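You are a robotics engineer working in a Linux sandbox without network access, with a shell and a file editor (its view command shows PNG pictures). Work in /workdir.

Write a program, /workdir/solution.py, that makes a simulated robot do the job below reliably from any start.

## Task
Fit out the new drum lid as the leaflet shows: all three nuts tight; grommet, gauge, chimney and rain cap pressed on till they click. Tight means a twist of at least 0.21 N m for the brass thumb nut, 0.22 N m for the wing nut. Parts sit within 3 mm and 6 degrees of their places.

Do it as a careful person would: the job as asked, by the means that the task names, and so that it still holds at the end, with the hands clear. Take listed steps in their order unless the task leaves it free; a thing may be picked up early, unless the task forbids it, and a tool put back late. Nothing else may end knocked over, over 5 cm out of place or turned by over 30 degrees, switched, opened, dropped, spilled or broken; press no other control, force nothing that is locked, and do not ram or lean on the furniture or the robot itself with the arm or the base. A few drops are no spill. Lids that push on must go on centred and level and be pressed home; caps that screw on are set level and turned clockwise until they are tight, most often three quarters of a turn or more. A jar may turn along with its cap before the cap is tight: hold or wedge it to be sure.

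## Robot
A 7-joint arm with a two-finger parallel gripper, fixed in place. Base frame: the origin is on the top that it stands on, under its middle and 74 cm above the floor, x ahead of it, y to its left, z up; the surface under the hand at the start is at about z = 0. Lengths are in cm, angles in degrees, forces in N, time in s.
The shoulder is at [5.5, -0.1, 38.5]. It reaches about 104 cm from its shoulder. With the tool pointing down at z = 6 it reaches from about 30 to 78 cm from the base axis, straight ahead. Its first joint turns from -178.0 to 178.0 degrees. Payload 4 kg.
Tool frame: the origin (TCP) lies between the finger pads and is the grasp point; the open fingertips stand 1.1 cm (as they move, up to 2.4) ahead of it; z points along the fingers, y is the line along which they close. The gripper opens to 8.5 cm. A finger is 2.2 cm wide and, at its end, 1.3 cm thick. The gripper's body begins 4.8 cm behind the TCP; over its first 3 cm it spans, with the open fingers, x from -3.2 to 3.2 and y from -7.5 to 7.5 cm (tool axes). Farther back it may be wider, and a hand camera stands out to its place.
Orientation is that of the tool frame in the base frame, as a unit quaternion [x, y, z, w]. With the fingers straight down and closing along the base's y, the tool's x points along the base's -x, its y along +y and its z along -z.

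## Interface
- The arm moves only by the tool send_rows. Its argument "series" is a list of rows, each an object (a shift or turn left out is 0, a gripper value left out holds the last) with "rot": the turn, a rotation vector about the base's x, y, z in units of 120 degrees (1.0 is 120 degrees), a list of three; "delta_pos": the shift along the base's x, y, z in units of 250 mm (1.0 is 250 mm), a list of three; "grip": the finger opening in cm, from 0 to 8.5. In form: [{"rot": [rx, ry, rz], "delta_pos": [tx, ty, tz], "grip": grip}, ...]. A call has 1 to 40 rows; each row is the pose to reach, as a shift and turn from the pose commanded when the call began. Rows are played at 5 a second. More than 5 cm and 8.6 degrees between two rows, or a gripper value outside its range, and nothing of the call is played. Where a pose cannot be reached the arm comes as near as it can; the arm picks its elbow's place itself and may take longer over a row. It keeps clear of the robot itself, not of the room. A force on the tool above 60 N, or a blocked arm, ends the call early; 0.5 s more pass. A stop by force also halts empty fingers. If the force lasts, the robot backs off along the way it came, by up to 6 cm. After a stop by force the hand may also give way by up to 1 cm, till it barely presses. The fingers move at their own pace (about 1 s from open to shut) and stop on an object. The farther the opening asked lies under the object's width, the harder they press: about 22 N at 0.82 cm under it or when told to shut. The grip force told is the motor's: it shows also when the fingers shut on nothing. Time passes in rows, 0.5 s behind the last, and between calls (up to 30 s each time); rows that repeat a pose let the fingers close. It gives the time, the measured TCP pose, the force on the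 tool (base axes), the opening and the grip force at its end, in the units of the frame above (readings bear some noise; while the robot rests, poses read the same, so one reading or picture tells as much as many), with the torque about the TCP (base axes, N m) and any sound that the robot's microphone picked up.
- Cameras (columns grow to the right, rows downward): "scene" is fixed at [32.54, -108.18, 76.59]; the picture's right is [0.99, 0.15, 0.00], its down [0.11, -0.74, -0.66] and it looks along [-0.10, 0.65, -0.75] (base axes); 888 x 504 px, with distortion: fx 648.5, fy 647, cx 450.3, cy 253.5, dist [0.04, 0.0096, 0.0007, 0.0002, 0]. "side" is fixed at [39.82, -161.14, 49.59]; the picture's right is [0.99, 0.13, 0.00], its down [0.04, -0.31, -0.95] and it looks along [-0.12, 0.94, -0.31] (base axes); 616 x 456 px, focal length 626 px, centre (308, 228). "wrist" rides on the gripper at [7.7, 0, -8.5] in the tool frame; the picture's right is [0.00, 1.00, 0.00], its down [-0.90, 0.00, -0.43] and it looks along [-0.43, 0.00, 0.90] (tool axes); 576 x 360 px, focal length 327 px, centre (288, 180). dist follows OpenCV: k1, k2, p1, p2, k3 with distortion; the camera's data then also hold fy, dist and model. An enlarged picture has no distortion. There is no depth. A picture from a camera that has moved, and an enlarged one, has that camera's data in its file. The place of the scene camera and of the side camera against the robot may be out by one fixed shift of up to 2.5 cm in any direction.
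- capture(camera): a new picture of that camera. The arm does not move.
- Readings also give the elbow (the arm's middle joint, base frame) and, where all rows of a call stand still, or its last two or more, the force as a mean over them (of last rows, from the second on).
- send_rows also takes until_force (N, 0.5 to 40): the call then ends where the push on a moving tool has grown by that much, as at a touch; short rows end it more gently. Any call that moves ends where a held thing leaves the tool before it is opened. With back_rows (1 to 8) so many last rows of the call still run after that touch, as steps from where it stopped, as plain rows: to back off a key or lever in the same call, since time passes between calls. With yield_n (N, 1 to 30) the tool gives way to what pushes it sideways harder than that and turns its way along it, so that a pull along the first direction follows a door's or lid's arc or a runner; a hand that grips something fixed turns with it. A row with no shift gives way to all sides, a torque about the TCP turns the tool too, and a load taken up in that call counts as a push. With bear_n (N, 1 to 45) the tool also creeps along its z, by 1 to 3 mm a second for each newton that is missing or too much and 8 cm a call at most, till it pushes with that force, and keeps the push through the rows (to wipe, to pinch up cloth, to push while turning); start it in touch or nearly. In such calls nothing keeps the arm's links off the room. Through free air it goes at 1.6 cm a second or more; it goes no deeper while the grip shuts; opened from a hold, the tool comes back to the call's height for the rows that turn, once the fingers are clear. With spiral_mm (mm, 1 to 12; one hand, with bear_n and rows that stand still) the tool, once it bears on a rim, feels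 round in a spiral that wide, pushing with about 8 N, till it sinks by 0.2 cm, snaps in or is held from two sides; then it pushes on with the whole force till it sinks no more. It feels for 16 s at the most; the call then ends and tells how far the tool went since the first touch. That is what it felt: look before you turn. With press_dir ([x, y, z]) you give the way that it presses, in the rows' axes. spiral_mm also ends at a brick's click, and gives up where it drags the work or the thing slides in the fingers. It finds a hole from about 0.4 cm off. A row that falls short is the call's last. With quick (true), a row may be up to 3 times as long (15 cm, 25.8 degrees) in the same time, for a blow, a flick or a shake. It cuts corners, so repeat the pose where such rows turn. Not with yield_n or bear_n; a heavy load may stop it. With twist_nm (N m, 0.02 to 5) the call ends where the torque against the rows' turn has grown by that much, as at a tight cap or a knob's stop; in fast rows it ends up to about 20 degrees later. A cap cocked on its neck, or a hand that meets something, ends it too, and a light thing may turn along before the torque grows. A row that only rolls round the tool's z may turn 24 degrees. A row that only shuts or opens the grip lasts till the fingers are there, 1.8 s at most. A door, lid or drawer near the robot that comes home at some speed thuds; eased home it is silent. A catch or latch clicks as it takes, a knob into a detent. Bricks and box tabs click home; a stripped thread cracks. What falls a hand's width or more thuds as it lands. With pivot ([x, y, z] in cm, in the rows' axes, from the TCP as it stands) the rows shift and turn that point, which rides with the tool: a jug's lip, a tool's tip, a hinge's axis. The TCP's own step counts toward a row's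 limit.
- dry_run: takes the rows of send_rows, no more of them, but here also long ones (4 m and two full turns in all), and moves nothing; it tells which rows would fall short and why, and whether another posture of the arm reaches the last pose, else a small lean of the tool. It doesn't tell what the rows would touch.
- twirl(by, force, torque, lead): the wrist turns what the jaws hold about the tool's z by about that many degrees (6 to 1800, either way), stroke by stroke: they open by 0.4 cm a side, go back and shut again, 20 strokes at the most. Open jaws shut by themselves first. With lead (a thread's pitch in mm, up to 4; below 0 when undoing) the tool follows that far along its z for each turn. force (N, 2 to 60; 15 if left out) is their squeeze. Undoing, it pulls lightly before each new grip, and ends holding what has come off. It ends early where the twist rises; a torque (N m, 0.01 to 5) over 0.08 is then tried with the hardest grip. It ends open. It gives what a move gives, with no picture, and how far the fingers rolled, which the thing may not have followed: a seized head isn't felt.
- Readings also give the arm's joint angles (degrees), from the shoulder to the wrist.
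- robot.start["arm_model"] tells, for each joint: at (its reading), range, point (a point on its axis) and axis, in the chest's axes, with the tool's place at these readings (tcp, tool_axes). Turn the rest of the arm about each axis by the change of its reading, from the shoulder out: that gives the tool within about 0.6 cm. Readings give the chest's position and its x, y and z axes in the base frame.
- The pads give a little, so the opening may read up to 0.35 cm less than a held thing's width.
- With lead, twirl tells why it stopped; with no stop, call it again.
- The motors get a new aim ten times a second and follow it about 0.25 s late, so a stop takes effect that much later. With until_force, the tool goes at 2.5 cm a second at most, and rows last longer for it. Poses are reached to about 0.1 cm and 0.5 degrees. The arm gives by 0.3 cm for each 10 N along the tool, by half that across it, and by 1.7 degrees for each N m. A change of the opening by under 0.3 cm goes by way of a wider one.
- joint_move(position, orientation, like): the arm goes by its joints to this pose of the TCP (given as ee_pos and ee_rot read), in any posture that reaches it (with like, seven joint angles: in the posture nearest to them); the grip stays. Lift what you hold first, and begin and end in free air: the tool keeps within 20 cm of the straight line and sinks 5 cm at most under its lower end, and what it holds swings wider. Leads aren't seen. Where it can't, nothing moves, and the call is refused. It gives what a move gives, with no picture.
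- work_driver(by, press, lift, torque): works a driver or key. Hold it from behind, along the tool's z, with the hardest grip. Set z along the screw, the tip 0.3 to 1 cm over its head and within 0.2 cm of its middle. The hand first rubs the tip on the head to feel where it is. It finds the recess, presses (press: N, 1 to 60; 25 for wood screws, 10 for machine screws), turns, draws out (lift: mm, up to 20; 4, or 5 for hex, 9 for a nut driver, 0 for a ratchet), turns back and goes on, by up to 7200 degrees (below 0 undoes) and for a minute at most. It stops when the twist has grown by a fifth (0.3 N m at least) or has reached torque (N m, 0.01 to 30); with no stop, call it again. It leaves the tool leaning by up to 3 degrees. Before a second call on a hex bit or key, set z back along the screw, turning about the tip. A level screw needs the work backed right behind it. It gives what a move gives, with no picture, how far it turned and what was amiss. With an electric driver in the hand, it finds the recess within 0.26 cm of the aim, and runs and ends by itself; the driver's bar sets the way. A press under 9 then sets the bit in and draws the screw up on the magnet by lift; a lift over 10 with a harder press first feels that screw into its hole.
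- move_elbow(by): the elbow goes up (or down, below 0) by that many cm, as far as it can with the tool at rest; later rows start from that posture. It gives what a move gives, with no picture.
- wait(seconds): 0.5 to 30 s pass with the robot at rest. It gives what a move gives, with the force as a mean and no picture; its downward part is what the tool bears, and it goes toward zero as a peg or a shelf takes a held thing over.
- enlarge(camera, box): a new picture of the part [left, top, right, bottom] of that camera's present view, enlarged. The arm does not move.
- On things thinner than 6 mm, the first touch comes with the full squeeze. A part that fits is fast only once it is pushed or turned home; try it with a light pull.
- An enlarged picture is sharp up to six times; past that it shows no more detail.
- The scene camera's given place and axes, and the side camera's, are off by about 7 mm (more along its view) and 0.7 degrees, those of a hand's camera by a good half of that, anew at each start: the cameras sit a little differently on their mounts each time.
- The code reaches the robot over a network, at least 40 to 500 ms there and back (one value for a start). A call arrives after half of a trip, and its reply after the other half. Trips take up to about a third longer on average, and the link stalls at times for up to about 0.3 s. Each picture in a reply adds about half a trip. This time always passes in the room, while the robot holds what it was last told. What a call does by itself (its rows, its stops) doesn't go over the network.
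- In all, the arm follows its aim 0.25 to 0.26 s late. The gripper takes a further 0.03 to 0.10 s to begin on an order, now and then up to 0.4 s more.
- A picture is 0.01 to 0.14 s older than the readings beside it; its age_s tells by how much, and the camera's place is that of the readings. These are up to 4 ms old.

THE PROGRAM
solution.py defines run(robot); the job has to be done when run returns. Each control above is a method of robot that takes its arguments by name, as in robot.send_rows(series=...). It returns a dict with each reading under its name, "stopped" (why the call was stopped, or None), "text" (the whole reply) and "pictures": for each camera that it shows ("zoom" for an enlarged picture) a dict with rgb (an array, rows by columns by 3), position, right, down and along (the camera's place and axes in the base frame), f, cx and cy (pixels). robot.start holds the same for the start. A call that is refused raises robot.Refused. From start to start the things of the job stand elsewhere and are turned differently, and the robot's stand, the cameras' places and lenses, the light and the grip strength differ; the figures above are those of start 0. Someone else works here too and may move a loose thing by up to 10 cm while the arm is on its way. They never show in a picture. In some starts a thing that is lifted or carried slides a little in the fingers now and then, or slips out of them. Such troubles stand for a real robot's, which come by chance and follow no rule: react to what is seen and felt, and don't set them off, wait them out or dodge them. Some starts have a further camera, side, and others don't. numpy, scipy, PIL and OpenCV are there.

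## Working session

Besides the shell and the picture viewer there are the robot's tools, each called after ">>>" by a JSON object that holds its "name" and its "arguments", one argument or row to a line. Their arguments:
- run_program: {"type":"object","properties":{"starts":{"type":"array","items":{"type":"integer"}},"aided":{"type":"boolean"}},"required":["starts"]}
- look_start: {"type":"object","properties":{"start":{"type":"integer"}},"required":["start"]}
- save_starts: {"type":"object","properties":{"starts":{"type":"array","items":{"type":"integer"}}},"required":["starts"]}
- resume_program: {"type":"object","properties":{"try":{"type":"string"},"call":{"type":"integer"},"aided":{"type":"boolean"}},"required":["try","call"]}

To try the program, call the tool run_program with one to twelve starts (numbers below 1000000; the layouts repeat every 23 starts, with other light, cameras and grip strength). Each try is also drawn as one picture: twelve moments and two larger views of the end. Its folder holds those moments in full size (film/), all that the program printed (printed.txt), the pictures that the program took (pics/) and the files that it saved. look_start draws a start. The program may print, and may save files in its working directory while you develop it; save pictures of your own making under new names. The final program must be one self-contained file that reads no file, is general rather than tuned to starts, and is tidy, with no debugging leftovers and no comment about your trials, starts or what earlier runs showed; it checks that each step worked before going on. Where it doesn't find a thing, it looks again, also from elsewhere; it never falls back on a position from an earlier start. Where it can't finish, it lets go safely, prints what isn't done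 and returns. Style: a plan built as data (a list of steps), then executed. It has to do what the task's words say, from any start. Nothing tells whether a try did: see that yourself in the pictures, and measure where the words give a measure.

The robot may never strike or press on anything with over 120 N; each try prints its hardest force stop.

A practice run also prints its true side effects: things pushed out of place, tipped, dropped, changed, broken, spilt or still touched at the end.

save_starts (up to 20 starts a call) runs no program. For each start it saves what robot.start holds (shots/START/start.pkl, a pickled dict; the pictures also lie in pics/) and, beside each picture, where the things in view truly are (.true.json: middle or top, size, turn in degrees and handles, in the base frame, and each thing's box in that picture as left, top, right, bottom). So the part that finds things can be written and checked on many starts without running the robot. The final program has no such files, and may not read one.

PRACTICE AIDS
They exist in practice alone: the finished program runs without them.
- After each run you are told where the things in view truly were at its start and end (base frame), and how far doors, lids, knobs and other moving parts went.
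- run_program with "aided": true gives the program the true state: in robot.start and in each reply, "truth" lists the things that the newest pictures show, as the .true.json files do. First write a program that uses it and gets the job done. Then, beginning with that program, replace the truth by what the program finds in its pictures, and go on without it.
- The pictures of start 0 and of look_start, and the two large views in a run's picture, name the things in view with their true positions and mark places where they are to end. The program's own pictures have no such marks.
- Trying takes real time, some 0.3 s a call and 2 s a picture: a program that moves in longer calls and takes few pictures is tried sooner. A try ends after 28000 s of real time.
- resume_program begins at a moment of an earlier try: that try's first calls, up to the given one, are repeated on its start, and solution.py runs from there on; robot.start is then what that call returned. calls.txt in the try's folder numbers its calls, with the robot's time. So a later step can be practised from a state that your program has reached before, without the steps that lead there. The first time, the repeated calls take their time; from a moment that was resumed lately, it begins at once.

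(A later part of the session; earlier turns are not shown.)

```bash
cd /workdir/dev; cat p1_geometry.py p2_shapes.py
```

```text
"""Fit out a drum lid: find each part with the hand camera, carry it to its place and fasten it.

Lengths are in cm, angles in degrees, forces in N and torques in N m.
"""
import math
from contextlib import suppress
from dataclasses import dataclass, replace
from functools import cached_property, lru_cache
from itertools import chain, product

import cv2
import numpy as np
from scipy import ndimage
from scipy.spatial.transform import Rotation

UP = np.array([0.0, 0.0, 1.0])


class Trouble(Exception):
    """An attempt did not work out."""


class NoRoom(Trouble):
    """The hand camera cannot be brought to see a spot."""


class Impasse(Exception):
    """A step cannot be done."""


# ------------------------------------------------------------------ geometry

def length(v):
    return np.linalg.norm(v, axis=-1)


def unit(v):
    return v / np.maximum(length(v), 1e-9)[..., None]


def turn(rotvec):
    return Rotation.from_rotvec(rotvec, degrees=True).as_matrix()


def spin(angle):
    c, s = math.cos(math.radians(angle)), math.sin(math.radians(angle))
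    return np.array([[c, -s, 0], [s, c, 0], [0, 0, 1]])


def pitch(angle):
    c, s = math.cos(math.radians(angle)), math.sin(math.radians(angle))
    return np.array([[c, 0, s], [0, 1, 0], [-s, 0, c]])


def rotvec_of(matrix):
    return Rotation.from_matrix(matrix).as_rotvec(degrees=True)


def angle_between(a, b):
    return float(np.degrees(np.arccos(np.clip(unit(a) @ unit(b), -1, 1))))


def swing(a, b):
    """The shortest turn that takes direction a to direction b, as a rotation vector."""
    return unit(np.cross(a, b)) * angle_between(a, b)


def wrap(angle, period=360.0):
    return (angle + period / 2) % period - period / 2


def bearing(v):
    return float(np.degrees(np.arctan2(v[1], v[0])))


def at_height(p, z):
    return np.array([p[0], p[1], z], float)


def tool_axes(yaw, lean=0.0):
    """Fingers down, camera towards yaw; a positive lean swings the fingers towards yaw."""
    return spin(yaw) @ pitch(-lean) @ np.diag([1.0, -1.0, -1.0])


def fingertip(opening):
    """How far the fingertips stand ahead of the TCP at this opening."""
    return np.sqrt(5.7 ** 2 - (opening / 2 - 0.6) ** 2) - 3.3


class Pose:
    """A place and a set of axes. Calling it takes points from its frame to the parent frame."""

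    def __init__(self, place=(0, 0, 0), axes=np.eye(3)):
        self.place, self.axes = np.array(place, float), np.array(axes, float)

    def __call__(self, points):
        return np.asarray(points, float) @ self.axes.T + self.place

    def __matmul__(self, other):
        return Pose(self(other.place), self.axes @ other.axes)

    def local(self, points):
        return (np.asarray(points, float) - self.place) @ self.axes

    def inverse(self):
        return Pose(-self.place @ self.axes, self.axes.T)

    def shifted(self, by):
        return Pose(self.place + by, self.axes)

    def raised(self, by):
        return self.shifted(UP * by)

    def turned(self, rotvec, pivot):
        rotation = turn(rotvec)
        return Pose(pivot + rotation @ (self.place - pivot), rotation @ self.axes)

    def spun(self, angle):
        return self @ Pose(axes=spin(angle))

    def flipped(self, thickness):
        """Upside down, for a thing that reaches from z = 0 to this thickness."""
        return self @ Pose(UP * thickness, turn([180, 0, 0]))

    def levelled(self, pivot):
        """Upright or upside down, whichever is nearer."""
        return self.turned(swing(self.axes[:, 2], np.copysign(UP, self.axes[2, 2])), pivot)

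    def blended(self, other, share):
        return Pose(self.place + share * (other.place - self.place),
                    turn(share * rotvec_of(other.axes @ self.axes.T)) @ self.axes)

    def towards(self, goal, step):
        """Poses on the straight way to the goal, no more than step cm and 8 degrees apart."""
        count = int(max(length(goal.place - self.place) / step, length(rotvec_of(goal.axes @ self.axes.T)) / 8)) + 1
        return [self.blended(goal, k / count) for k in range(1, count + 1)]

    @property
    def tilt(self):
        return angle_between(self.axes[:, 2], UP)

    @property
    def yaw(self):
        return bearing(self.levelled(self.place).axes[:, 0])


# ------------------------------------------------------------------ shapes

def line(a, b, step):
    """Points along a straight edge, each followed by the edge's direction."""
    a, b = np.array(a, float), np.array(b, float)
    count = max(1, int(round(length(b - a) / step)))
    points = a + (b - a) * ((np.arange(count) + 0.5) / count)[:, None]
    return np.hstack([points, np.tile(unit(b - a), (count, 1))])


def ring(radius, z, at=(0, 0), step=0.15, arc=(0, 360)):
    """Points along a level circle, each followed by the circle's direction."""
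    first, last = np.radians(arc)
    count = max(6, int((last - first) * radius / step))
    angle = first + (last - first) * (np.arange(count) + 0.5) / count
    c, s, zero = np.cos(angle), np.sin(angle), np.zeros(count)
    return np.stack([at[0] + radius * c, at[1] + radius * s, zero + z, -s, c, zero], axis=1)


class Solid:
    """A section (u, z), either turned about an upright axis or drawn out to a thickness."""
    CELL = 0.025

    def __init__(self, section, at=(0, 0), thickness=None, angle=0.0):
        self.section, self.thickness = np.array(section, float), thickness
        self.frame = Pose([*at, 0], spin(angle))
        self.sides = list(zip(self.section, np.roll(self.section, -1, axis=0)))
        self.corner = self.section.min(axis=0) - 4 * self.CELL
        cells = np.round((self.section - self.corner) / self.CELL).astype(np.int32)
        filled = cv2.fillPoly(np.zeros(cells.max(axis=0)[::-1] + 5, np.uint8), [cells], 1)
        self.core = cv2.erode(filled, np.ones((5, 5), np.uint8)) > 0

    def contains(self, points):
        x, y, z = np.moveaxis(self.frame.local(points), -1, 0)
        u = np.hypot(x, y) if self.thickness is None else x
        row, column = (np.clip((v - low) / self.CELL + 0.5, 0, size - 1).astype(int)
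                       for v, low, size in zip((z, u), self.corner[::-1], self.core.shape))
        inside = self.core[row, column]
        return inside if self.thickness is None else inside & (abs(y) < self.thickness / 2 - 0.04)

    def skin(self, step):
        """Points all over the surface."""
        outline = np.vstack([line([a[0], 0, a[1]], [b[0], 0, b[1]], step)[:, :3] for a, b in self.sides])
        outline = np.vstack([outline, np.insert(self.section, 1, 0, axis=1)])
        if self.thickness is None:
            return self.frame(np.vstack([ring(u, z, step=step)[:, :3] for u, _, z in outline]))
        across = np.linspace(-0.5, 0.5, int(self.thickness / step) + 2) * self.thickness
        return self.frame(np.vstack([outline + [0, y, 0] for y in across]))

    def creases(self, step):
        """The sharp edges."""
        if self.thickness is None:
            return [ring(u, z, self.frame.place, step) for u, z in self.section if u > 0]
        half = self.thickness / 2
        ends = [([a[0], y, a[1]], [b[0], y, b[1]]) for a, b in self.sides for y in (-half, half)]
        ends += [([u, -half, z], [u, half, z]) for u, z in self.section]
        return [line(*self.frame(pair), step) for pair in ends]

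    def limbs(self, eye, step):
        """The lines along which a turned wall curves out of sight."""
        if self.thickness is not None:
            return []
        eye, found = self.frame.local(eye), []
        for (r0, z0), (r1, z1) in self.sides:
            if z1 - z0 > 0.25:
                cosine = (r0 + (r1 - r0) / (z1 - z0) * (eye[2] - z0)) / (length(eye[:2]) + 1e-9)
                for sign in (-1, 1) if abs(cosine) < 0.95 else ():
                    angle = np.arctan2(eye[1], eye[0]) + sign * np.arccos(cosine)
                    c, s = np.cos(angle), np.sin(angle)
                    found.append(line(*self.frame([[r0 * c, r0 * s, z0], [r1 * c, r1 * s, z1]]), step))
        return found


class Shape:
    """What a thing looks like: solids, further marks on them, a colour and its symmetry."""

    def __init__(self, colour, solids, marks=(), smooth=(), step=0.15, period=0, reversible=False):
        self.colour, self.step, self.period, self.reversible = colour, step, period, reversible
        self.sharp, self.solids = list(solids), [*solids, *smooth]
        self.edges = np.vstack([*marks, *(edge for solid in solids for edge in solid.creases(step))])
        self.skin = np.vstack([solid.skin(0.2) for solid in self.solids])
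        self.low, self.high = self.skin.min(axis=0), self.skin.max(axis=0)
        self.middle, self.size = (self.low + self.high) / 2, float(max(self.high - self.low))
        self.specks = self.skin[np.random.default_rng(0).integers(len(self.skin), size=200)]

    def hides(self, points, eye):
        """Which of the points lie behind this shape as seen from the eye."""
        towards = unit(eye - points) + 1e-9
        crossings = np.stack([(self.low - points) / towards, (self.high - points) / towards])
        enter = np.maximum(crossings.min(axis=0).max(axis=1), 0.0)
        leave = crossings.max(axis=0).min(axis=1)
        hidden, near = np.zeros(len(points), bool), leave > enter + 0.05
        steps = enter[near, None] + (leave - enter)[near, None] * np.linspace(0, 1, 40)
        trail = points[near, None] + steps[..., None] * towards[near, None]
        for solid in self.solids if near.any() else ():
            hidden[near] |= solid.contains(trail).any(axis=1)
        return hidden

    def outline(self, eye):
        return np.vstack([self.edges, *(limb for solid in self.sharp for limb in solid.limbs(eye, self.step))])


def tube(inner, outer, low, high, at=(0, 0)):
    return Solid([(inner, low), (outer, low), (outer, high), (inner, high)], at)


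def bush(bore, radius, height, lead_in, bevel):
    """A ring standing on z = 0, with its bore's and its outer edges broken."""
    return Solid([(bore, lead_in), (bore + lead_in, 0), (radius - bevel, 0), (radius, bevel), (radius, height - bevel),
                  (radius - bevel, height), (bore + lead_in, height), (bore, height - lead_in)])


def block(width, depth, low, high, at=(0, 0)):
    return Solid([(-width / 2, low), (width / 2, low), (width / 2, high), (-width / 2, high)], at, depth)


def around(radius, angles, at=(0, 0)):
    return [(at[0] + radius * np.cos(a), at[1] + radius * np.sin(a)) for a in np.radians(angles)]


LID_TOP = 4.5
LONG_STUDS, SHORT_STUD = [(-5.8, 0.0), (5.8, 0.0)], (0.0, -8.3)
GAUGE_HOLE, COLLAR = (6.0, 7.6), (-5.8, 7.6)
DRUM_HEAD = Solid([(0, 0), (16, 0), (15.64, 2.68), (14.3, LID_TOP), (0, LID_TOP)])
LEAFLET_CORNERS = [(-21, -9.6, 0), (21, -9.6, 0), (21, 3.8, 26.5), (-21, 3.8, 26.5)]
WING = [(0.6, 0.3), (1.1, 0.45), (1.9, 1.55), (1.68, 2.2), (1.1, 2.2), (0.6, 1.2)]

LID = Shape("black", [], period=360,
            marks=[ring(15.64, 2.68, step=1.0),
                   *(ring(radius, 5.93, COLLAR, step=0.3) for radius in (2.25, 2.65)),
                   *(ring(0.7, LID_TOP, at) for at in [GAUGE_HOLE, *around(2.3, [45, 135, 225, 315], SHORT_STUD)]),
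                   *(ring(0.3, 9.9, at, step=0.1) for at in LONG_STUDS), ring(0.22, 6.9, SHORT_STUD, step=0.1)],
            smooth=[DRUM_HEAD, tube(2.25, 2.65, LID_TOP, 5.93, COLLAR), tube(0, 0.3, LID_TOP, 6.9, SHORT_STUD),
                    *(tube(0, 0.4, LID_TOP, 9.9, at) for at in LONG_STUDS)])
LID_BLANK = Shape("black", [DRUM_HEAD], step=1.0)
LEAFLET = Shape("print", [], period=360,
                marks=[line(a, b, 1.0) for a, b in zip(LEAFLET_CORNERS, np.roll(LEAFLET_CORNERS, 1, axis=0))],
                smooth=[Solid([(-9.6, 0), (9.6, 0), (3.8, 26.5)], thickness=42, angle=90)])
BOARD = Shape("wood", [block(27, 31, 0, 1.0)], step=0.6, period=180)
SPACER = Shape("steel", [bush(0.45, 0.9, 2.4, 0.1, 0.06)], reversible=True)
BAR = Shape("brown", [block(15.6, 2.6, 0, 1.6)], [ring(0.52, z, at) for at in LONG_STUDS for z in (0, 1.6)],
            step=0.3, period=180, reversible=True)
THUMB_NUT = Shape("brass", [Solid([(0.41, 0.09), (0.5, 0), (0.76, 0), (0.76, 0.5), (1.42, 0.5), (1.42, 1.42),
                                   (1.34, 1.5), (0.5, 1.5), (0.41, 1.41)])])
TAB = Shape("steel", [Solid([(2.2, 0.3), (3.5, 0.3), (3.5, 1.3), (2.2, 1.3)], thickness=0.3, angle=-45)], step=0.1)
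DISC = Shape("steel", [tube(0.36, 3.7, 0, 0.3), *TAB.solids],
             [ring(0.75, z, at) for at in around(2.3, [0, 90, 180, 270]) for z in (0, 0.3)], step=0.2, period=360)
WASHER = Shape("copper", [bush(0.35, 1.1, 0.4, 0.06, 0.05)], reversible=True)
WING_NUT = Shape("steel", [bush(0.31, 0.73, 1.2, 0.06, 0.04),
                           *(Solid(WING, thickness=0.37, angle=angle) for angle in (0, 180))], period=180)
GROMMET = Shape("blue", [Solid([(0.22, 0), (0.5, 0), (0.67, 0.35), (0.67, 0.8), (1.3, 0.8), (1.3, 1.96), (1.26, 2.0),
                                (0.37, 2.0), (0.22, 1.85)])])
GAUGE = Shape("steel", [Solid([(0, 0), (0.18, 0.5), (0.18, 4.2), (0.45, 4.2), (0.45, 4.9), (2.3, 4.9), (2.3, 6.02),
                               (2.15, 6.1), (0, 6.1)])],
              [*(ring(radius, 6.1, step=0.1, arc=(90, 140)) for radius in (1.72, 1.98)),
               *(line((-0.15 + side, -0.15 - side, 6.1), (-1.05 + side, -1.05 - side, 6.1), 0.1)
                 for side in (-0.03, 0.03))],
              step=0.2, period=360)
DIAL = Shape("print", [tube(0, 1.4, 6.0, 6.1)])
CHIMNEY = Shape("steel", [bush(1.9, 2.2, 7.0, 0.05, 0.07)], step=0.3, reversible=True)
RAIN_CAP = Shape("red", [Solid([(2.25, 0), (2.65, 0), (2.65, 1.5), (1.83, 1.5)]),
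                         Solid([(0, 2.7), (2.8, 2.7), (2.8, 3.0), (0, 4.0)])], step=0.2)

# For parts whose head looks the same either way up: the stem, the height of the head's middle,
# and how much of a stem's outline the head's own markings may feign.
STEMS = {THUMB_NUT: (Shape("brass", [tube(0, 0.76, 0, 0.5)]), 1.0, 0.35),
         GROMMET: (Shape("blue", [Solid([(0, 0), (0.5, 0), (0.67, 0.35), (0.67, 0.8), (0, 0.8)])]), 1.4, 0.2),
         GAUGE: (Shape("steel", [tube(0, 0.18, 0.5, 4.2)]), 5.5, 0.38)}
# The ribs, posts and blocks on which parts are kept on the board, in the parts' frames.
HOLDERS = {BAR: Shape("wood", [block(1.0, 4.0, -1.0, 0.0, (x, 0)) for x in (-4, 4)]),
           DISC: Shape("wood", [tube(0, 1.2, -1.2, -0.2)]),
           WASHER: Shape("wood", [tube(0, 0.55, -1.0, -0.2)]),
           GROMMET: Shape("wood", [tube(0, 2.4, -0.4, 0.6)]),
           GAUGE: Shape("wood", [tube(0, 2.4, -0.4, 4.0)])}


class Body:
    """A thing in the room, together with whatever has been fitted to it."""

    def __init__(self, shape, pose=None):
        self.shape, self.pose, self.fitted, self.reversible = shape, pose, [], shape.reversible

    def at(self, pose):
        twin = Body(self.shape, pose)
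        twin.fitted = self.fitted
        return twin

    def pieces(self):
        return [(self.shape, self.pose), *((part.shape, self.pose @ part.pose) for part in self.fitted)]

    @property
    def middle(self):
        return self.pose(self.shape.middle)

    @property
    def lowest(self):
        skin = self.skin()
        return skin[skin[:, 2].argmin()]

    def overturned(self):
        """The pose in which its two ends have changed places."""
        return self.pose.flipped(self.shape.high[2])

    def skin(self):
        return np.vstack([pose(shape.skin) for shape, pose in self.pieces()])

    def outline(self, eye, others=()):
        """The edge points that can be seen from the eye, and the edges' directions there."""
        edges = [(shape.outline(pose.local(eye)), pose) for shape, pose in self.pieces()]
        points = np.vstack([pose(edge[:, :3]) for edge, pose in edges])
        directions = np.vstack([edge[:, 3:] @ pose.axes.T for edge, pose in edges])
        sight = unit(self.middle - eye)
        for body in (self, *others):
            for shape, pose in body.pieces():
                if length(np.cross(pose(shape.middle) - eye, sight)) < 0.8 * (shape.size + self.shape.size):
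                    seen = ~shape.hides(pose.local(points), pose.local(eye))
                    points, directions = points[seen], directions[seen]
        return points, directions
```

```bash
cd /workdir/dev; cat p4_arm.py
```

```text
# ------------------------------------------------------------------ the arm

WIDE_OPEN = 8.5
NO_LOAD = np.zeros((0, 3))


def cuboids(boxes, step):
    """Points on the faces of boxes, given by their x, y and z ranges, and of their mirror images across y = 0."""
    faces = []
    for box in boxes:
        ticks = [np.linspace(low, high, int((high - low) / step) + 2) for low, high in box]
        for k in range(3):
            faces.append(np.stack(np.meshgrid(*ticks[:k], box[k], *ticks[k + 1:]), axis=-1).reshape(-1, 3))
    return np.vstack([*faces, np.vstack(faces) * [1, -1, 1]])


@lru_cache
def hand_model(opening):
    """Points on the fingers, and on the linkage, palm, camera and wrist, in the tool frame."""
    tip, inner = fingertip(opening), opening / 2
    fingers = cuboids([((-1.1, 1.1), (inner, inner + 1.3), (tip - 2.0, tip)),
                       ((-1.1, 1.1), (inner, inner + 2.2), (tip - 4.5, tip - 2.0))], 0.4)
    bulk = cuboids([((-2.0, 2.0), (0, max(inner + 3.5, 6.0)), (-4.8, tip - 4.5)),
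                    ((-3.2, 3.2), (0, 7.5), (-7.8, -4.8)),
                    ((-4.7, 9.5), (0, 4.7), (-12.0, -7.3)),
                    ((-4.7, 4.7), (0, 4.7), (-36.0, -12.0))], 1.5)
    return fingers, bulk


class Relief:
    """How high things stand over each spot of the table, with their outlines grown by a little, more or much."""
    CELL, COUNT = 0.2, 700

    def __init__(self, bodies):
        self.corner = bodies[0].pose.place[:2] - self.CELL * self.COUNT / 2
        heights = np.zeros((self.COUNT, self.COUNT), np.float32)
        for body in bodies:
            skin = body.skin()
            np.maximum.at(heights, self.cells(skin), skin[:, 2].astype(np.float32))
        self.maps = [cv2.dilate(heights, cv2.getStructuringElement(cv2.MORPH_ELLIPSE, (n, n))) for n in (3, 11, 27)]

    def cells(self, points):
        return tuple(np.clip((points[..., :2] - self.corner) / self.CELL, 0, self.COUNT - 1).astype(int).T)

    def height(self, points, growth=0):
        return self.maps[growth][self.cells(points)]

    def gap(self, points, growth=0):
        return float((points[:, 2] - self.height(points, growth)).min())

    def room(self, points):
        """For points at one height, how far it is from each to where the surface is at another."""
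        return self.CELL * ndimage.distance_transform_edt(abs(self.maps[0] - points[0, 2]) < 0.1)[self.cells(points)]

    def buries(self, body):
        specks = body.pose(body.shape.specks)
        return np.mean(specks[:, 2] < self.height(specks) - 0.3) > 0.3

    def clearances(self, tool, opening):
        """How much lower the fingers, and the rest of the hand, could go without touching."""
        fingers, bulk = hand_model(opening)
        return self.gap(tool(fingers)), self.gap(tool(bulk), 1) - 0.4

    def headroom(self, tool, opening, load=NO_LOAD):
        """How far the hand has to rise before it may travel."""
        return max(0.0, 2.0 - self.gap(tool(np.vstack([*hand_model(opening), load])), 2))


class Arm:
    """Moves, forces and pictures. pose is the tool's pose as measured, aim the one last commanded."""

    def __init__(self, robot):
        self.robot, self.state = robot, dict(robot.start)
        self.clicks = 0          # joints heard to snap shut, less those heard to pop open
        self.holding, self.load, self.empty_below = False, NO_LOAD, 0.0
        model, chest = robot.start["arm_model"], robot.start["chest position"]
        _, self.shoulder, _, elbow, _, wrist, _ = np.add(model["point"], chest)
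        self.links = length(np.diff([self.shoulder, elbow, wrist, np.add(model["tcp"], chest)], axis=0))
        self.camera = Camera()
        self.sight = View(robot.start["pictures"]["wrist"], self.camera)
        self.eye, self.aim = self.pose.inverse() @ self.sight.nominal, self.pose

    @property
    def pose(self):
        return Pose(self.state["ee_pos"], Rotation.from_quat(self.state["ee_rot"]).as_matrix())

    @property
    def opening(self):
        return float(np.clip(round(self.state["grip_width"], 1), 0.0, WIDE_OPEN))

    @property
    def clicked(self):
        return self.clicks > 0

    def azimuth(self, point):
        return bearing(point - self.shoulder)

    def posture(self, tool):
        """With the elbow up: the wrist's distance from the shoulder, and its twist, bend and roll."""
        upper, fore, hand = self.links
        wrist = tool.place - hand * tool.axes[:, 2] - self.shoulder
        span, side = length(wrist), unit(np.cross(UP, wrist))
        along = np.clip((upper ** 2 + span ** 2 - fore ** 2) / (2 * span), -upper, upper)
        forearm = unit(wrist) * (span - along) - np.cross(unit(wrist), side) * np.sqrt(upper ** 2 - along ** 2)
        hinge = unit(np.cross(forearm, tool.axes[:, 2]))
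        roll = bearing([-hinge @ tool.axes[:, 1], hinge @ tool.axes[:, 0]])
        return span, angle_between(hinge, side), angle_between(forearm, tool.axes[:, 2]), roll

    def strain(self, tool):
        """How awkward a pose is for the arm; infinite if it is out of reach."""
        span, twist, bend, roll = self.posture(tool)
        if not 26.3 < span < 71.5 or twist > 110 or not 4 < bend < 110 or abs(roll) > 150:
            return np.inf
        excess = [(29 - span) / 2, (span - 69.5) / 2, (twist - 70) / 30, (18 - bend) / 10, (bend - 95) / 10,
                  (abs(roll) - 90) / 40]
        return float(np.maximum(excess, 0).sum())

    def act(self, control, **arguments):
        """Use a control. Gives the reason why it stopped, if it did."""
        try:
            reply = getattr(self.robot, control)(**arguments)
        except self.robot.Refused as refusal:
            raise Trouble(f"a move was refused: {refusal}") from refusal
        self.state.update(reply)
        heard = str(reply.get("heard", ""))
        self.clicks += heard.count("snap") - heard.count("pop")
        self.aim, stopped = self.pose, reply["stopped"] or ""
        if self.holding and ("left the tool" in stopped or self.opening < self.empty_below):
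            self.holding, self.load = False, NO_LOAD
            raise Trouble("the part slipped out of the fingers")
        if any("out of reach" in key for key in reply):
            raise Trouble("a pose was out of reach")
        return stopped

    def follow(self, poses, grip=None, **limit):
        """Go through the poses. Tells whether the limit on force or twist ended the move."""
        for first in range(0, len(poses), 40):
            batch = poses[first:first + 40]
            rows = [{"delta_pos": ((pose.place - self.aim.place) / 25).tolist(),
                     "rot": (rotvec_of(pose.axes @ self.aim.axes.T) / 120).tolist(),
                     **({} if grip is None else {"grip": float(grip)})} for pose in batch]
            stopped = self.act("send_rows", series=rows, **limit)
            if stopped and not limit:
                raise Trouble(f"the arm was stopped: {stopped}")
            if stopped:
                return True
            self.aim = batch[-1].blended(self.pose, 0.25)
        return False

    def move(self, goal, step=3.0, grip=None):
        self.follow([*self.aim.towards(goal, step), goal], grip)

    def settle(self, goal):
        """Move to a near pose and correct what is left over."""
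        for _ in range(4):
            self.move(goal, 1.0)
            if length((self.pose.place - goal.place)[:2]) < 0.06:
                return

    def feel(self, goal, step, force):
        """Move straight to the goal or to a touch. Tells whether it was a touch."""
        way = unit(goal.place - self.aim.place)
        touched = self.follow([*self.aim.towards(goal, step), goal], until_force=force)
        if touched:
            self.aim = goal.shifted(way * ((self.pose.place - goal.place) @ way))
        return touched

    def twist(self, angle, step, torque=None):
        """Roll the hand clockwise about its own axis. Tells whether the twist rose by the torque."""
        start, count = self.aim, int(np.ceil(abs(angle) / step))
        poses = [start.spun(angle * k / count) for k in range(1, count + 1)]
        stopped = self.follow(poses, **({"twist_nm": torque} if torque else {}))
        if stopped:
            self.aim = Pose(start.place, self.pose.axes)
        return stopped

    def force(self):
        self.follow([self.aim] * 3)
        return np.array(self.state["mean force"])

    @property
    def torque(self):
        """The torque with which the hand twists clockwise."""
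        return -float(self.pose.axes[:, 2] @ self.state["wrist_torque"])

    def grip(self, opening):
        self.holding, self.load = False, NO_LOAD
        self.follow([self.aim] * 2, grip=min(opening, WIDE_OPEN))

    def hold(self, load):
        """Note that the fingers hold something, given as points in the tool frame."""
        self.holding, self.load, self.empty_below = True, load, min(0.5, self.opening / 3)

    def route(self, start, goal):
        """Poses from start to goal along which the wrist stays within its range of roll."""
        ends = []
        for pose, roll in ((start, self.state["joint angles"][6]), (goal, self.posture(goal)[3])):
            lean = swing(-UP, pose.axes[:, 2])
            yaw = bearing(turn(-lean) @ pose.axes[:, 0]) - self.azimuth(pose.place)
            ends.append([*pose.place, *lean, roll + wrap(yaw - roll)])
        change = np.diff(ends, axis=0)[0]
        count = int(max(length(change[:3]) / 2.9, (length(change[3:6]) + abs(change[6]) + length(change[:2])) / 7)) + 2
        return [Pose(state[:3], turn(state[3:6]) @ tool_axes(state[6] + self.azimuth(state[:3])))
                for state in np.linspace(*ends, count)]

    def travel(self, goal, relief, grip=None):
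        """Rise, cross over everything that is in the way and come down to the goal."""
        poses, openings = self.route(self.aim, goal), {self.opening, self.opening if grip is None else grip}
        heights = np.array([pose.place[2] + max(relief.headroom(pose, opening, self.load) for opening in openings)
                            for pose in poses])
        heights = np.minimum(np.maximum.accumulate(heights), np.maximum.accumulate(heights[::-1])[::-1])
        index = np.arange(len(poses))
        heights = (heights - 2.5 * abs(index - index[:, None])).max(axis=1)
        way = [Pose(at_height(pose.place, z), pose.axes) for pose, z in zip(poses, heights)]
        if heights[0] > self.aim.place[2] + 0.3:
            self.follow(self.aim.towards(way[0], 3.0))
        way = [self.aim, *way[1:], way[-1], goal]
        self.follow([*(pose for a, b in zip(way, way[1:]) for pose in a.towards(b, 4.0)), goal], grip)

    def picture(self, point=None, half=0.0):
        """The hand camera's view, or an enlarged view that reaches half cm each way from the point."""
        if point is None:
            picture = self.robot.capture(camera="wrist")["pictures"]["wrist"]
        else:
            self.sight.nominal = self.pose @ self.eye
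            size = np.array(self.sight.image.shape[1::-1], float)
            span = size * np.clip(2 * half / self.sight.pixel_size(point) / size[1], 1 / 6, 1.0)
            corner = np.clip(self.sight.project(point) - span / 2, 0, size - span)
            box = [int(v) for v in (*corner, *(corner + span))]
            picture = self.robot.enlarge(camera="wrist", box=box)["pictures"]["zoom"]
        return View(picture, self.camera, (self.pose, self.opening))
```

```bash
cd /workdir/dev; cat p3_vision.py
```

```text
# ------------------------------------------------------------------ vision

# Shares of a thing's outline that the pictures bear out.
PROMISING, CONVINCING, BEYOND_DOUBT = 0.28, 0.45, 0.55
# Hue range (degrees), saturation range and brightness range, the last against the picture's median.
COLOURS = {
    "black": ((-180, 180), (0.0, 0.35), (0.0, 0.9)),
    "steel": ((-180, 180), (0.0, 0.25), (0.0, 9.0)),
    "print": ((-180, 180), (0.0, 0.3), (0.7, 9.0)),
    "wood": ((15, 45), (0.25, 0.7), (0.7, 9.0)),
    "brown": ((-10, 24), (0.2, 0.8), (0.3, 1.5)),
    "brass": ((36, 70), (0.12, 1.0), (0.4, 9.0)),
    "copper": ((12, 34), (0.6, 1.0), (0.5, 9.0)),
    "blue": ((-170, -120), (0.35, 1.0), (0.2, 9.0)),
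    "red": ((-15, 14), (0.5, 1.0), (0.4, 9.0)),
}


def sample(image, pixels):
    return cv2.remap(image, pixels.astype(np.float32), None, cv2.INTER_LINEAR)


class Camera:
    """What is learnt about a camera: how it sits on its mount, and its colour cast."""

    def __init__(self):
        self.mount, self.cast = np.zeros(6), np.ones(3, np.float32)


class View:
    """One picture, with the hand's pose and opening if the fingers may show in it."""

    def __init__(self, picture, camera, hand=None):
        self.camera, self.hand, self.image = camera, hand, np.asarray(picture["rgb"], np.float32)
        axes = np.array([picture["right"], picture["down"], picture["along"]], float).T
        self.nominal = Pose(picture["position"], Rotation.from_matrix(axes).as_matrix())
        self.focal = np.array([picture["f"], picture.get("fy", picture["f"])], float)
        self.centre = np.array([picture["cx"], picture["cy"]], float) - 0.5
        self.barrel = np.array(picture.get("dist", [0, 0]), float)[:2]
        self.brightness = float(np.median(self.image.max(axis=2)))

    @property
    def pose(self):
        return self.nominal @ Pose(self.camera.mount[:3], turn(self.camera.mount[3:]))

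    def project(self, points):
        local = self.pose.local(points)
        flat = local[..., :2] / np.maximum(local[..., 2:], 0.1)
        square = np.minimum((flat ** 2).sum(axis=-1, keepdims=True), 1.0)
        return flat * (1 + self.barrel[0] * square + self.barrel[1] * square ** 2) * self.focal + self.centre

    def pixel_size(self, points):
        return np.maximum(self.pose.local(points)[..., 2], 0.1) / self.focal[0]

    def shows(self, points):
        """Which points lie within the picture and clear of the fingers."""
        pixels = self.project(points)
        seen = ((pixels > 3) & (pixels < np.array(self.image.shape[1::-1]) - 4)).all(axis=-1)
        if self.hand:
            tool, opening = self.hand
            eye, local = tool.local(self.pose.place), tool.local(points)
            for x in (-1.2, 0.0, 1.2):
                share = (eye[0] - x) / np.maximum(eye[0] - local[..., 0], 1e-6)
                _, y, z = np.moveaxis(eye + share[..., None] * (local - eye), -1, 0)
                seen &= (share > 1) | (z > fingertip(opening) + 0.1) | (abs(y) < opening / 2 - 0.05)
        return seen

    def normals(self, points, directions):
        along = unit(self.project(points + 0.01 * directions) - self.project(points))
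        return np.stack([-along[:, 1], along[:, 0]], axis=1)

    def coloured(self, rgb, colour):
        """Which of the picture's values have the named colour."""
        hue, saturation, value = np.moveaxis(cv2.cvtColor(rgb / self.camera.cast, cv2.COLOR_RGB2HSV), -1, 0)
        levels = zip((wrap(hue), saturation, value / self.brightness), COLOURS[colour])
        return np.all([(low <= level) & (level <= high) for level, (low, high) in levels], axis=0)

    def colouring(self, body):
        """The share of the body's area that has its colour."""
        specks = body.pose(body.shape.specks)
        seen = self.shows(specks)
        tinted = self.coloured(sample(self.image, self.project(specks)[None]), body.shape.colour)[0]
        return float((tinted & seen).sum() / max(1, seen.sum()))

    def match(self, body, window, others):
        """For each visible edge point: the point, its normal, the edge found near it and that edge's strength."""
        points, directions = body.outline(self.pose.place, others)
        seen = self.shows(points)
        points, directions = points[seen], directions[seen]
        pixels, normals = self.project(points), self.normals(points, directions)
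        if len(points) == 0:
            return points, normals, pixels, np.zeros(0)
        step = np.maximum(window / self.pixel_size(points), 2.0)[:, None] / 8
        across = pixels[:, None] + (step * np.arange(-14, 15))[..., None] * normals[:, None]
        along = (np.maximum(step, 0.7) * normals[:, ::-1] * [1, -1])[:, None]
        strip = np.mean([sample(self.image, across + k * along) for k in (-2, -1, 0, 1, 2)], axis=0)
        blur = max(1.2, 0.6 / float(np.median(step)))
        slope = ndimage.gaussian_filter1d(strip, blur, axis=1, order=1)
        contrast = length(slope) * blur * 1.45 / (strip.mean(axis=(1, 2))[:, None] + 30)
        before, here, after = contrast[:, 5:-7], contrast[:, 6:-6], contrast[:, 7:-5]
        strength = np.where((here >= before) & (here > after), here ** 2 / (here ** 2 + 0.05 ** 2), 0.0)
        best = (strength * np.exp(-(np.arange(-8, 9) / 8) ** 2)).argmax(axis=1)
        before, here, after, strength = (a[np.arange(len(best)), best] for a in (before, here, after, strength))
        offset = best - 8 + np.clip((before - after) / (2 * (before - 2 * here + after) - 1e-9), -1, 1)
        return points, normals, pixels + offset[:, None] * step * normals, strength


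class Patch:
    """A square of a view, laid level: per cell an edge's doubled direction and whether a colour is present."""

    def __init__(self, view, colour, centre, half, grain):
        self.eye, self.z = view.pose.place, centre[2]
        self.grain, self.corner = max(grain, 0.8 * float(view.pixel_size(centre))), centre[:2] - half
        x, y = np.meshgrid(*(low + np.arange(0, 2 * half, self.grain) for low in self.corner))
        points = np.dstack([x, y, np.full_like(x, self.z)])
        image = sample(cv2.GaussianBlur(view.image, (0, 0), 0.5 * self.grain / view.pixel_size(centre)),
                       view.project(points))
        dx, dy = (cv2.Sobel(np.log(image + 30), -1, *order) / 8 for order in ((1, 0), (0, 1)))
        xx, yy, xy = ((a * b).mean(axis=2) for a, b in ((dx, dx), (dy, dy), (dx, dy)))
        edges = np.dstack([xx - yy, 2 * xy]) / (xx + yy + 0.035 ** 2)[..., None]
        present = view.coloured(image, colour)
        if colour == "print":
            present = 3.0 * present * ndimage.gaussian_filter(length(edges), 3)
        maps = np.dstack([edges, present]) * view.shows(points)[..., None]
        self.maps = cv2.GaussianBlur(maps.astype(np.float32), (0, 0), 0.8)

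    def cells(self, points):
        share = (self.eye[2] - self.z) / np.maximum(self.eye[2] - points[..., 2:], 1.0)
        return (self.eye[:2] + (points - self.eye)[..., :2] * share - self.corner) / self.grain

    def blank(self, body):
        """Wipe out the cells in which a known body shows."""
        hull = cv2.convexHull(np.round(self.cells(body.skin())).astype(np.int32))
        cv2.fillConvexPoly(self.maps, hull, (0, 0, 0))
        cv2.polylines(self.maps, [hull], True, (0, 0, 0), 3)

    def stencil(self, body):
        """The cells in which the body should show, and what each of their channels counts."""
        points, directions = body.outline(self.eye)
        u, v = unit(self.cells(points + 0.01 * directions) - self.cells(points)).T
        specks = body.pose(body.shape.specks)
        weights = np.vstack([np.stack([v * v - u * u, -2 * u * v, 0 * u], axis=1) / (len(points) + 20),
                             np.tile([0, 0, 0.3 / len(specks)], (len(specks), 1))])
        return self.cells(np.vstack([points, specks])), weights

    def score(self, body):
        cells, weights = self.stencil(body)
        return float((sample(self.maps, cells[None])[0] * weights).sum())

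    def slide(self, body, reach):
        """Slide the body level by up to reach cm. Gives the best score and the body there."""
        cells, weights = self.stencil(body)
        cells = np.round(cells).astype(int)
        stride = self.grain * (self.eye[2] - body.middle[2]) / (self.eye[2] - self.z)
        margin, low, size = int(np.ceil(reach / stride)), cells.min(axis=0), np.ptp(cells, axis=0) + 1
        template = np.zeros((size[1], size[0], 3), np.float32)
        np.add.at(template, tuple((cells - low).T[::-1]), weights)
        window = cv2.warpAffine(self.maps, np.float32([[1, 0, margin - low[0]], [0, 1, margin - low[1]]]),
                                tuple(int(n) for n in size + 2 * margin), flags=cv2.INTER_NEAREST)
        _, score, _, spot = cv2.minMaxLoc(cv2.matchTemplate(window, template, cv2.TM_CCORR))
        return score, body.at(body.pose.shifted(at_height((np.array(spot) - margin) * stride, 0)))


def refine(views, body, leeway, others=(), frame=np.eye(3), windows=(0.3, 0.2, 0.12, 0.08, 0.06), mount_leeway=None):
    """Fit the body's pose to the edges in the views. Gives the share of its outline that is borne out, and the body.

    leeway tells how far it may shift along and turn about the frame's axes. With mount_leeway
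    the camera's seat on its mount is fitted as well.
    """
    camera, pivot = views[0].camera, body.middle
    mount = camera.mount.copy()
    spread = np.array([*leeway, *(mount_leeway or [0] * 6)], float)
    free = np.flatnonzero(spread)

    def placed(state):
        change = np.zeros(12)
        change[free] = state * spread[free]
        camera.mount = mount + change[6:]
        return body.pose.turned(frame @ change[3:6], pivot).shifted(frame @ change[:3])

    def misses(state):
        motion = placed(state) @ matched.inverse()
        return np.concatenate([((view.project(motion(points)) - found) * normals).sum(axis=1)
                               for view, (points, normals, found, _) in zip(views, matches)])

    state = np.zeros(len(free))
    for window in windows:
        matched = placed(state)
        matches = [view.match(body.at(matched), window, others) for view in views]
        strength = np.concatenate([match[3] for match in matches])
        if len(strength) < 12:
            return 0.0, body
        size = np.concatenate([view.pixel_size(match[0]) for view, match in zip(views, matches)])
        noise = np.hypot(0.3, 0.015 / size)
        for _ in range(3):
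            miss = misses(state)
            slopes = np.stack([misses(state + 1e-4 * e) - miss for e in np.eye(len(state))], axis=1) * 1e4
            tolerance = np.maximum(noise, window / 4 / size)
            weight = strength / (1 + (miss / tolerance) ** 2) / noise ** 2 * min(1.0, 40 * len(views) / len(miss))
            state = state - np.linalg.solve((slopes.T * weight) @ slopes + np.eye(len(state)),
                                            slopes.T @ (weight * miss) + state)
    quality = np.mean(strength * np.exp(-0.5 * (misses(state) / (1.5 * noise)) ** 2))
    return float(quality), body.at(placed(state))


def resting(shape, axes, support):
    """The shape turned to the axes, with its middle over the support point and its lowest point level with it."""
    lowest = (shape.skin @ axes[2]).min()
    return Body(shape, Pose(support - at_height(axes @ shape.middle, lowest), axes))


def upright_postures(shape):
    step, period = np.clip(60 / shape.size, 5, 20), {DISC: 90, GAUGE: 0}.get(shape, shape.period)
    return [spin(angle) for angle in np.arange(0, period or 1, step)]


def any_postures(shape):
    """The ways a part may stand or, after a fall, lie."""
    upright = upright_postures(shape)
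    if shape is BAR:
        return [axes @ pitch(slope) @ turn([roll, 0, 0])
                for axes in upright for slope, roll in [*product((-14, 0, 14), (0, 45, 90, 135)), (90, 0)]]
    twists = {WING_NUT: (0, 60, 90, 120), DISC: (0, 22, 45, 68)}.get(shape, (0,))
    tilts = (20, 40, 65, 90) if shape.reversible else (20, 40, 65, 90, 112, 135, 160, 180)
    return upright + [spin(heading) @ pitch(tilt) @ spin(twist) for tilt in tilts for twist in twists
                      for heading in np.linspace(0, 360, 1 + int(20 * np.sin(np.radians(tilt))), endpoint=False)]


def scan(view, shape, postures, centre, radius, grain, ground=None, known=()):
    """The likeliest places and postures of the shape resting within the radius of the centre, best first."""
    patch = Patch(view, shape.colour, centre + UP * min(shape.high[2], 5.0), radius + shape.size, grain)
    for body in known:
        if body.shape not in (LID, BOARD):
            patch.blank(body)
    height = view.pose.place[2] - centre[2]
    count = int(np.ceil(radius / max(2.0, 3 * grain * height / shape.high[2], 0.25 * shape.size)))
    offsets = (2 * np.arange(count) + 1 - count) * radius / count
    anchors = np.array([centre + [x, y, 0] for x in offsets for y in offsets])
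    if ground:
        anchors[:, 2] = ground.height(anchors)
    finds = [patch.slide(resting(shape, axes, anchor), radius / count + grain)
             for anchor in anchors if view.shows(anchor) or count < 3 for axes in postures]
    finds = spread_out(finds, 60, 60 if count < 3 else 15)
    return [body for _, body in ranked([patch.slide(body, 4 * grain) for _, body in finds])]


def ranked(finds):
    return sorted(finds, key=lambda find: -find[0])


def spread_out(finds, count, each):
    """So many of the best finds, with no more than each of them at one place."""
    kept = []
    for score, body in ranked(finds):
        if sum(length(body.middle - other.middle) < min(0.7 * body.shape.size, 4.0) for _, other in kept) < each:
            kept.append((score, body))
        if len(kept) == count:
            break
    return kept


def promising(finds):
    """The bodies of the best two places among the finds, as far as they deserve a close look."""
    return [body for quality, body in spread_out(finds, 2, 1) if quality > PROMISING]


def alike(a, b):
    """Whether two poses of a shape are nearly the same."""
    return (length(a.middle - b.middle) < 0.3 * a.shape.size
            and angle_between(a.pose.axes[:, 2], b.pose.axes[:, 2]) < 15
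            and (a.shape not in (BAR, WING_NUT) or abs(a.pose.axes[:, 0] @ b.pose.axes[:, 0]) > 0.96))


def credit(views, body, others):
    """How much a fit counts: less for a body that is largely hidden or of the wrong colour, nothing for a known one."""
    if any(shape is body.shape and length(pose(shape.middle) - body.middle) < 1.0
           for other in others for shape, pose in other.pieces()):
        return 0.0
    shown = max(view.shows(body.outline(view.pose.place, others)[0]).sum() / len(body.outline(view.pose.place)[0])
                for view in views)
    face = Body(DIAL, body.pose) if body.shape is GAUGE and body.pose.tilt < 30 else body
    tinted = max(view.colouring(face) for view in views)
    return min(1.0, shown / 0.75) ** 2 * min(1.0, 0.3 + 3 * tinted)


def polish(views, body, others, window):
    """Fit a body whose pose is roughly known. One that is about level is taken as level unless that fits worse."""
    windows, twist = np.geomspace(window, 0.06, 6), 10 if body.shape.period else 0
    fits = [refine(views, body, [0.6, 0.6, 0.6, 10, 10, twist], others, body.pose.axes, windows)]
    start = min(body, fits[0][1], key=lambda body: abs(wrap(body.pose.tilt, 180)))
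    if abs(wrap(start.pose.tilt, 180)) < 25:
        level = start.at(start.pose.levelled(start.middle))
        quality, level = refine(views, level, [0.6, 0.6, 0.6, 0, 0, twist], others, windows=windows)
        fits.append((1.1 * quality, level))
    return ranked([(quality * credit(views, fit, others), fit) for quality, fit in fits])[0]


def pin_down(views, guesses, ground, others, grain, keep, each):
    """Settle the height of the guesses, which stem from the first view. Fit the best few to both and rank them."""
    eye, raised, tried = views[0].pose.place, [], []
    for guess in guesses:
        if len(tried) == 5 * keep or any(alike(guess, earlier) for earlier in tried):
            continue
        tried.append(guess)
        first, second = (Patch(view, guess.shape.colour, guess.middle, guess.shape.size + 3, grain) for view in views)
        ray, floor = (eye - guess.middle) / (eye - guess.middle)[2], guess.lowest[2]
        along = [guess.at(guess.pose.shifted(ray * rise)) for rise in np.arange(-floor, max(6.0 - floor, 2.0), 0.3)]
        score, body = ranked([(second.score(body) - 0.005 * length(body.middle - guess.middle), body)
                              for body in [guess, *along] if body is guess or not ground.buries(body)])[0]
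        raised.append((score + first.score(body), body))
    fits = [polish(views, body, others, 4 * grain) for _, body in spread_out(raised, keep, each)]
    return ranked([(0.0 if ground.buries(body) else quality, body) for quality, body in fits])


def seek(views, shape, postures, centre, radius, ground, others, keep, hunches=()):
    """Scan one view and, if nothing convincing turns up there, the other. Gives the fitted finds, best first."""
    finds, grain = [], np.clip(0.035 * shape.size, 0.1, 0.2) if len(postures) > 50 else 0.1
    for pair in (views, views[::-1]):
        guesses = scan(pair[0], shape, postures, centre, radius, grain, ground, others)
        finds = ranked(finds + pin_down(pair, [*hunches, *guesses], ground, others, 0.1, keep, 3))
        if finds[0][0] > CONVINCING:
            break
    return finds


def orient(views, body):
    """Turn a round body about its axis till its marks agree best with the views."""
    patches = [Patch(view, body.shape.colour, body.middle, body.shape.size, 0.04) for view in views]
    twins = [body.at(body.pose.spun(angle)) for angle in range(0, 360, 3)]
    return max(twins, key=lambda twin: sum(patch.score(twin) for patch in patches))


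def place_tab(views, disc):
    """Tell by its tab how the disc is turned; if no tab shows, it lies upside down."""
    faces = [disc.pose, disc.pose.flipped(0.3)]
    poses = [face.spun(angle) for face in faces if face.tilt < 110 for angle in (0, 90, 180, 270)]
    quality, tab = ranked([refine(views, Body(TAB, pose), [0.02] * 3 + [0] * 3, [disc.at(pose)], windows=(0.1, 0.06))
                           for pose in poses])[0]
    return disc.at(tab.pose if quality > 0.14 else max(faces, key=lambda face: face.tilt))


def place_stem(views, body):
    """Tell by its stem which way up the body is; if no stem shows, it is underneath, given the room for it."""
    stem, head, feigned = STEMS[body.shape]

    def support(twin):
        if twin.lowest[2] < -1.0:
            return 0.0
        quality = refine(views, Body(stem, twin.pose), [0.05] * 3 + [0] * 3, [twin], windows=(0.15, 0.1, 0.06))[0]
        return max(quality, feigned if twin.pose.tilt < 50 else 0.0)
    return max(body, body.at(body.pose.flipped(2 * head)), key=support)


def place_mouth(views, cap):
    """A cap that lies open side up has much the same outline as an upright one, but its mouth shows."""
    overturned = cap.at(cap.pose.levelled(cap.middle)).overturned()
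    twins = [cap.at(overturned.turned(at_height(lean, 0), cap.middle)) for lean in around(22, range(0, 360, 60))]
    quality, twin = ranked([polish(views, twin, (), 0.4) for twin in twins])[0]
    return twin if quality > CONVINCING and twin.pose.tilt > 90 > cap.pose.tilt else cap


def recognise(views, guess, others):
    """Polish a guess and, where its outline leaves that open, find out which way up it is and how it is turned."""
    quality, body = polish(views, guess, others, 0.4)
    closer_looks = {DISC: [place_tab], GAUGE: [place_stem, orient], WING_NUT: [orient], THUMB_NUT: [place_stem],
                    GROMMET: [place_stem], RAIN_CAP: [place_mouth]}
    for closer_look in closer_looks.get(body.shape, ()) if quality > 0.2 else ():
        again, body = polish(views, closer_look(views, body), others, 0.15)
        quality = max(quality, again)
    return quality, body
```

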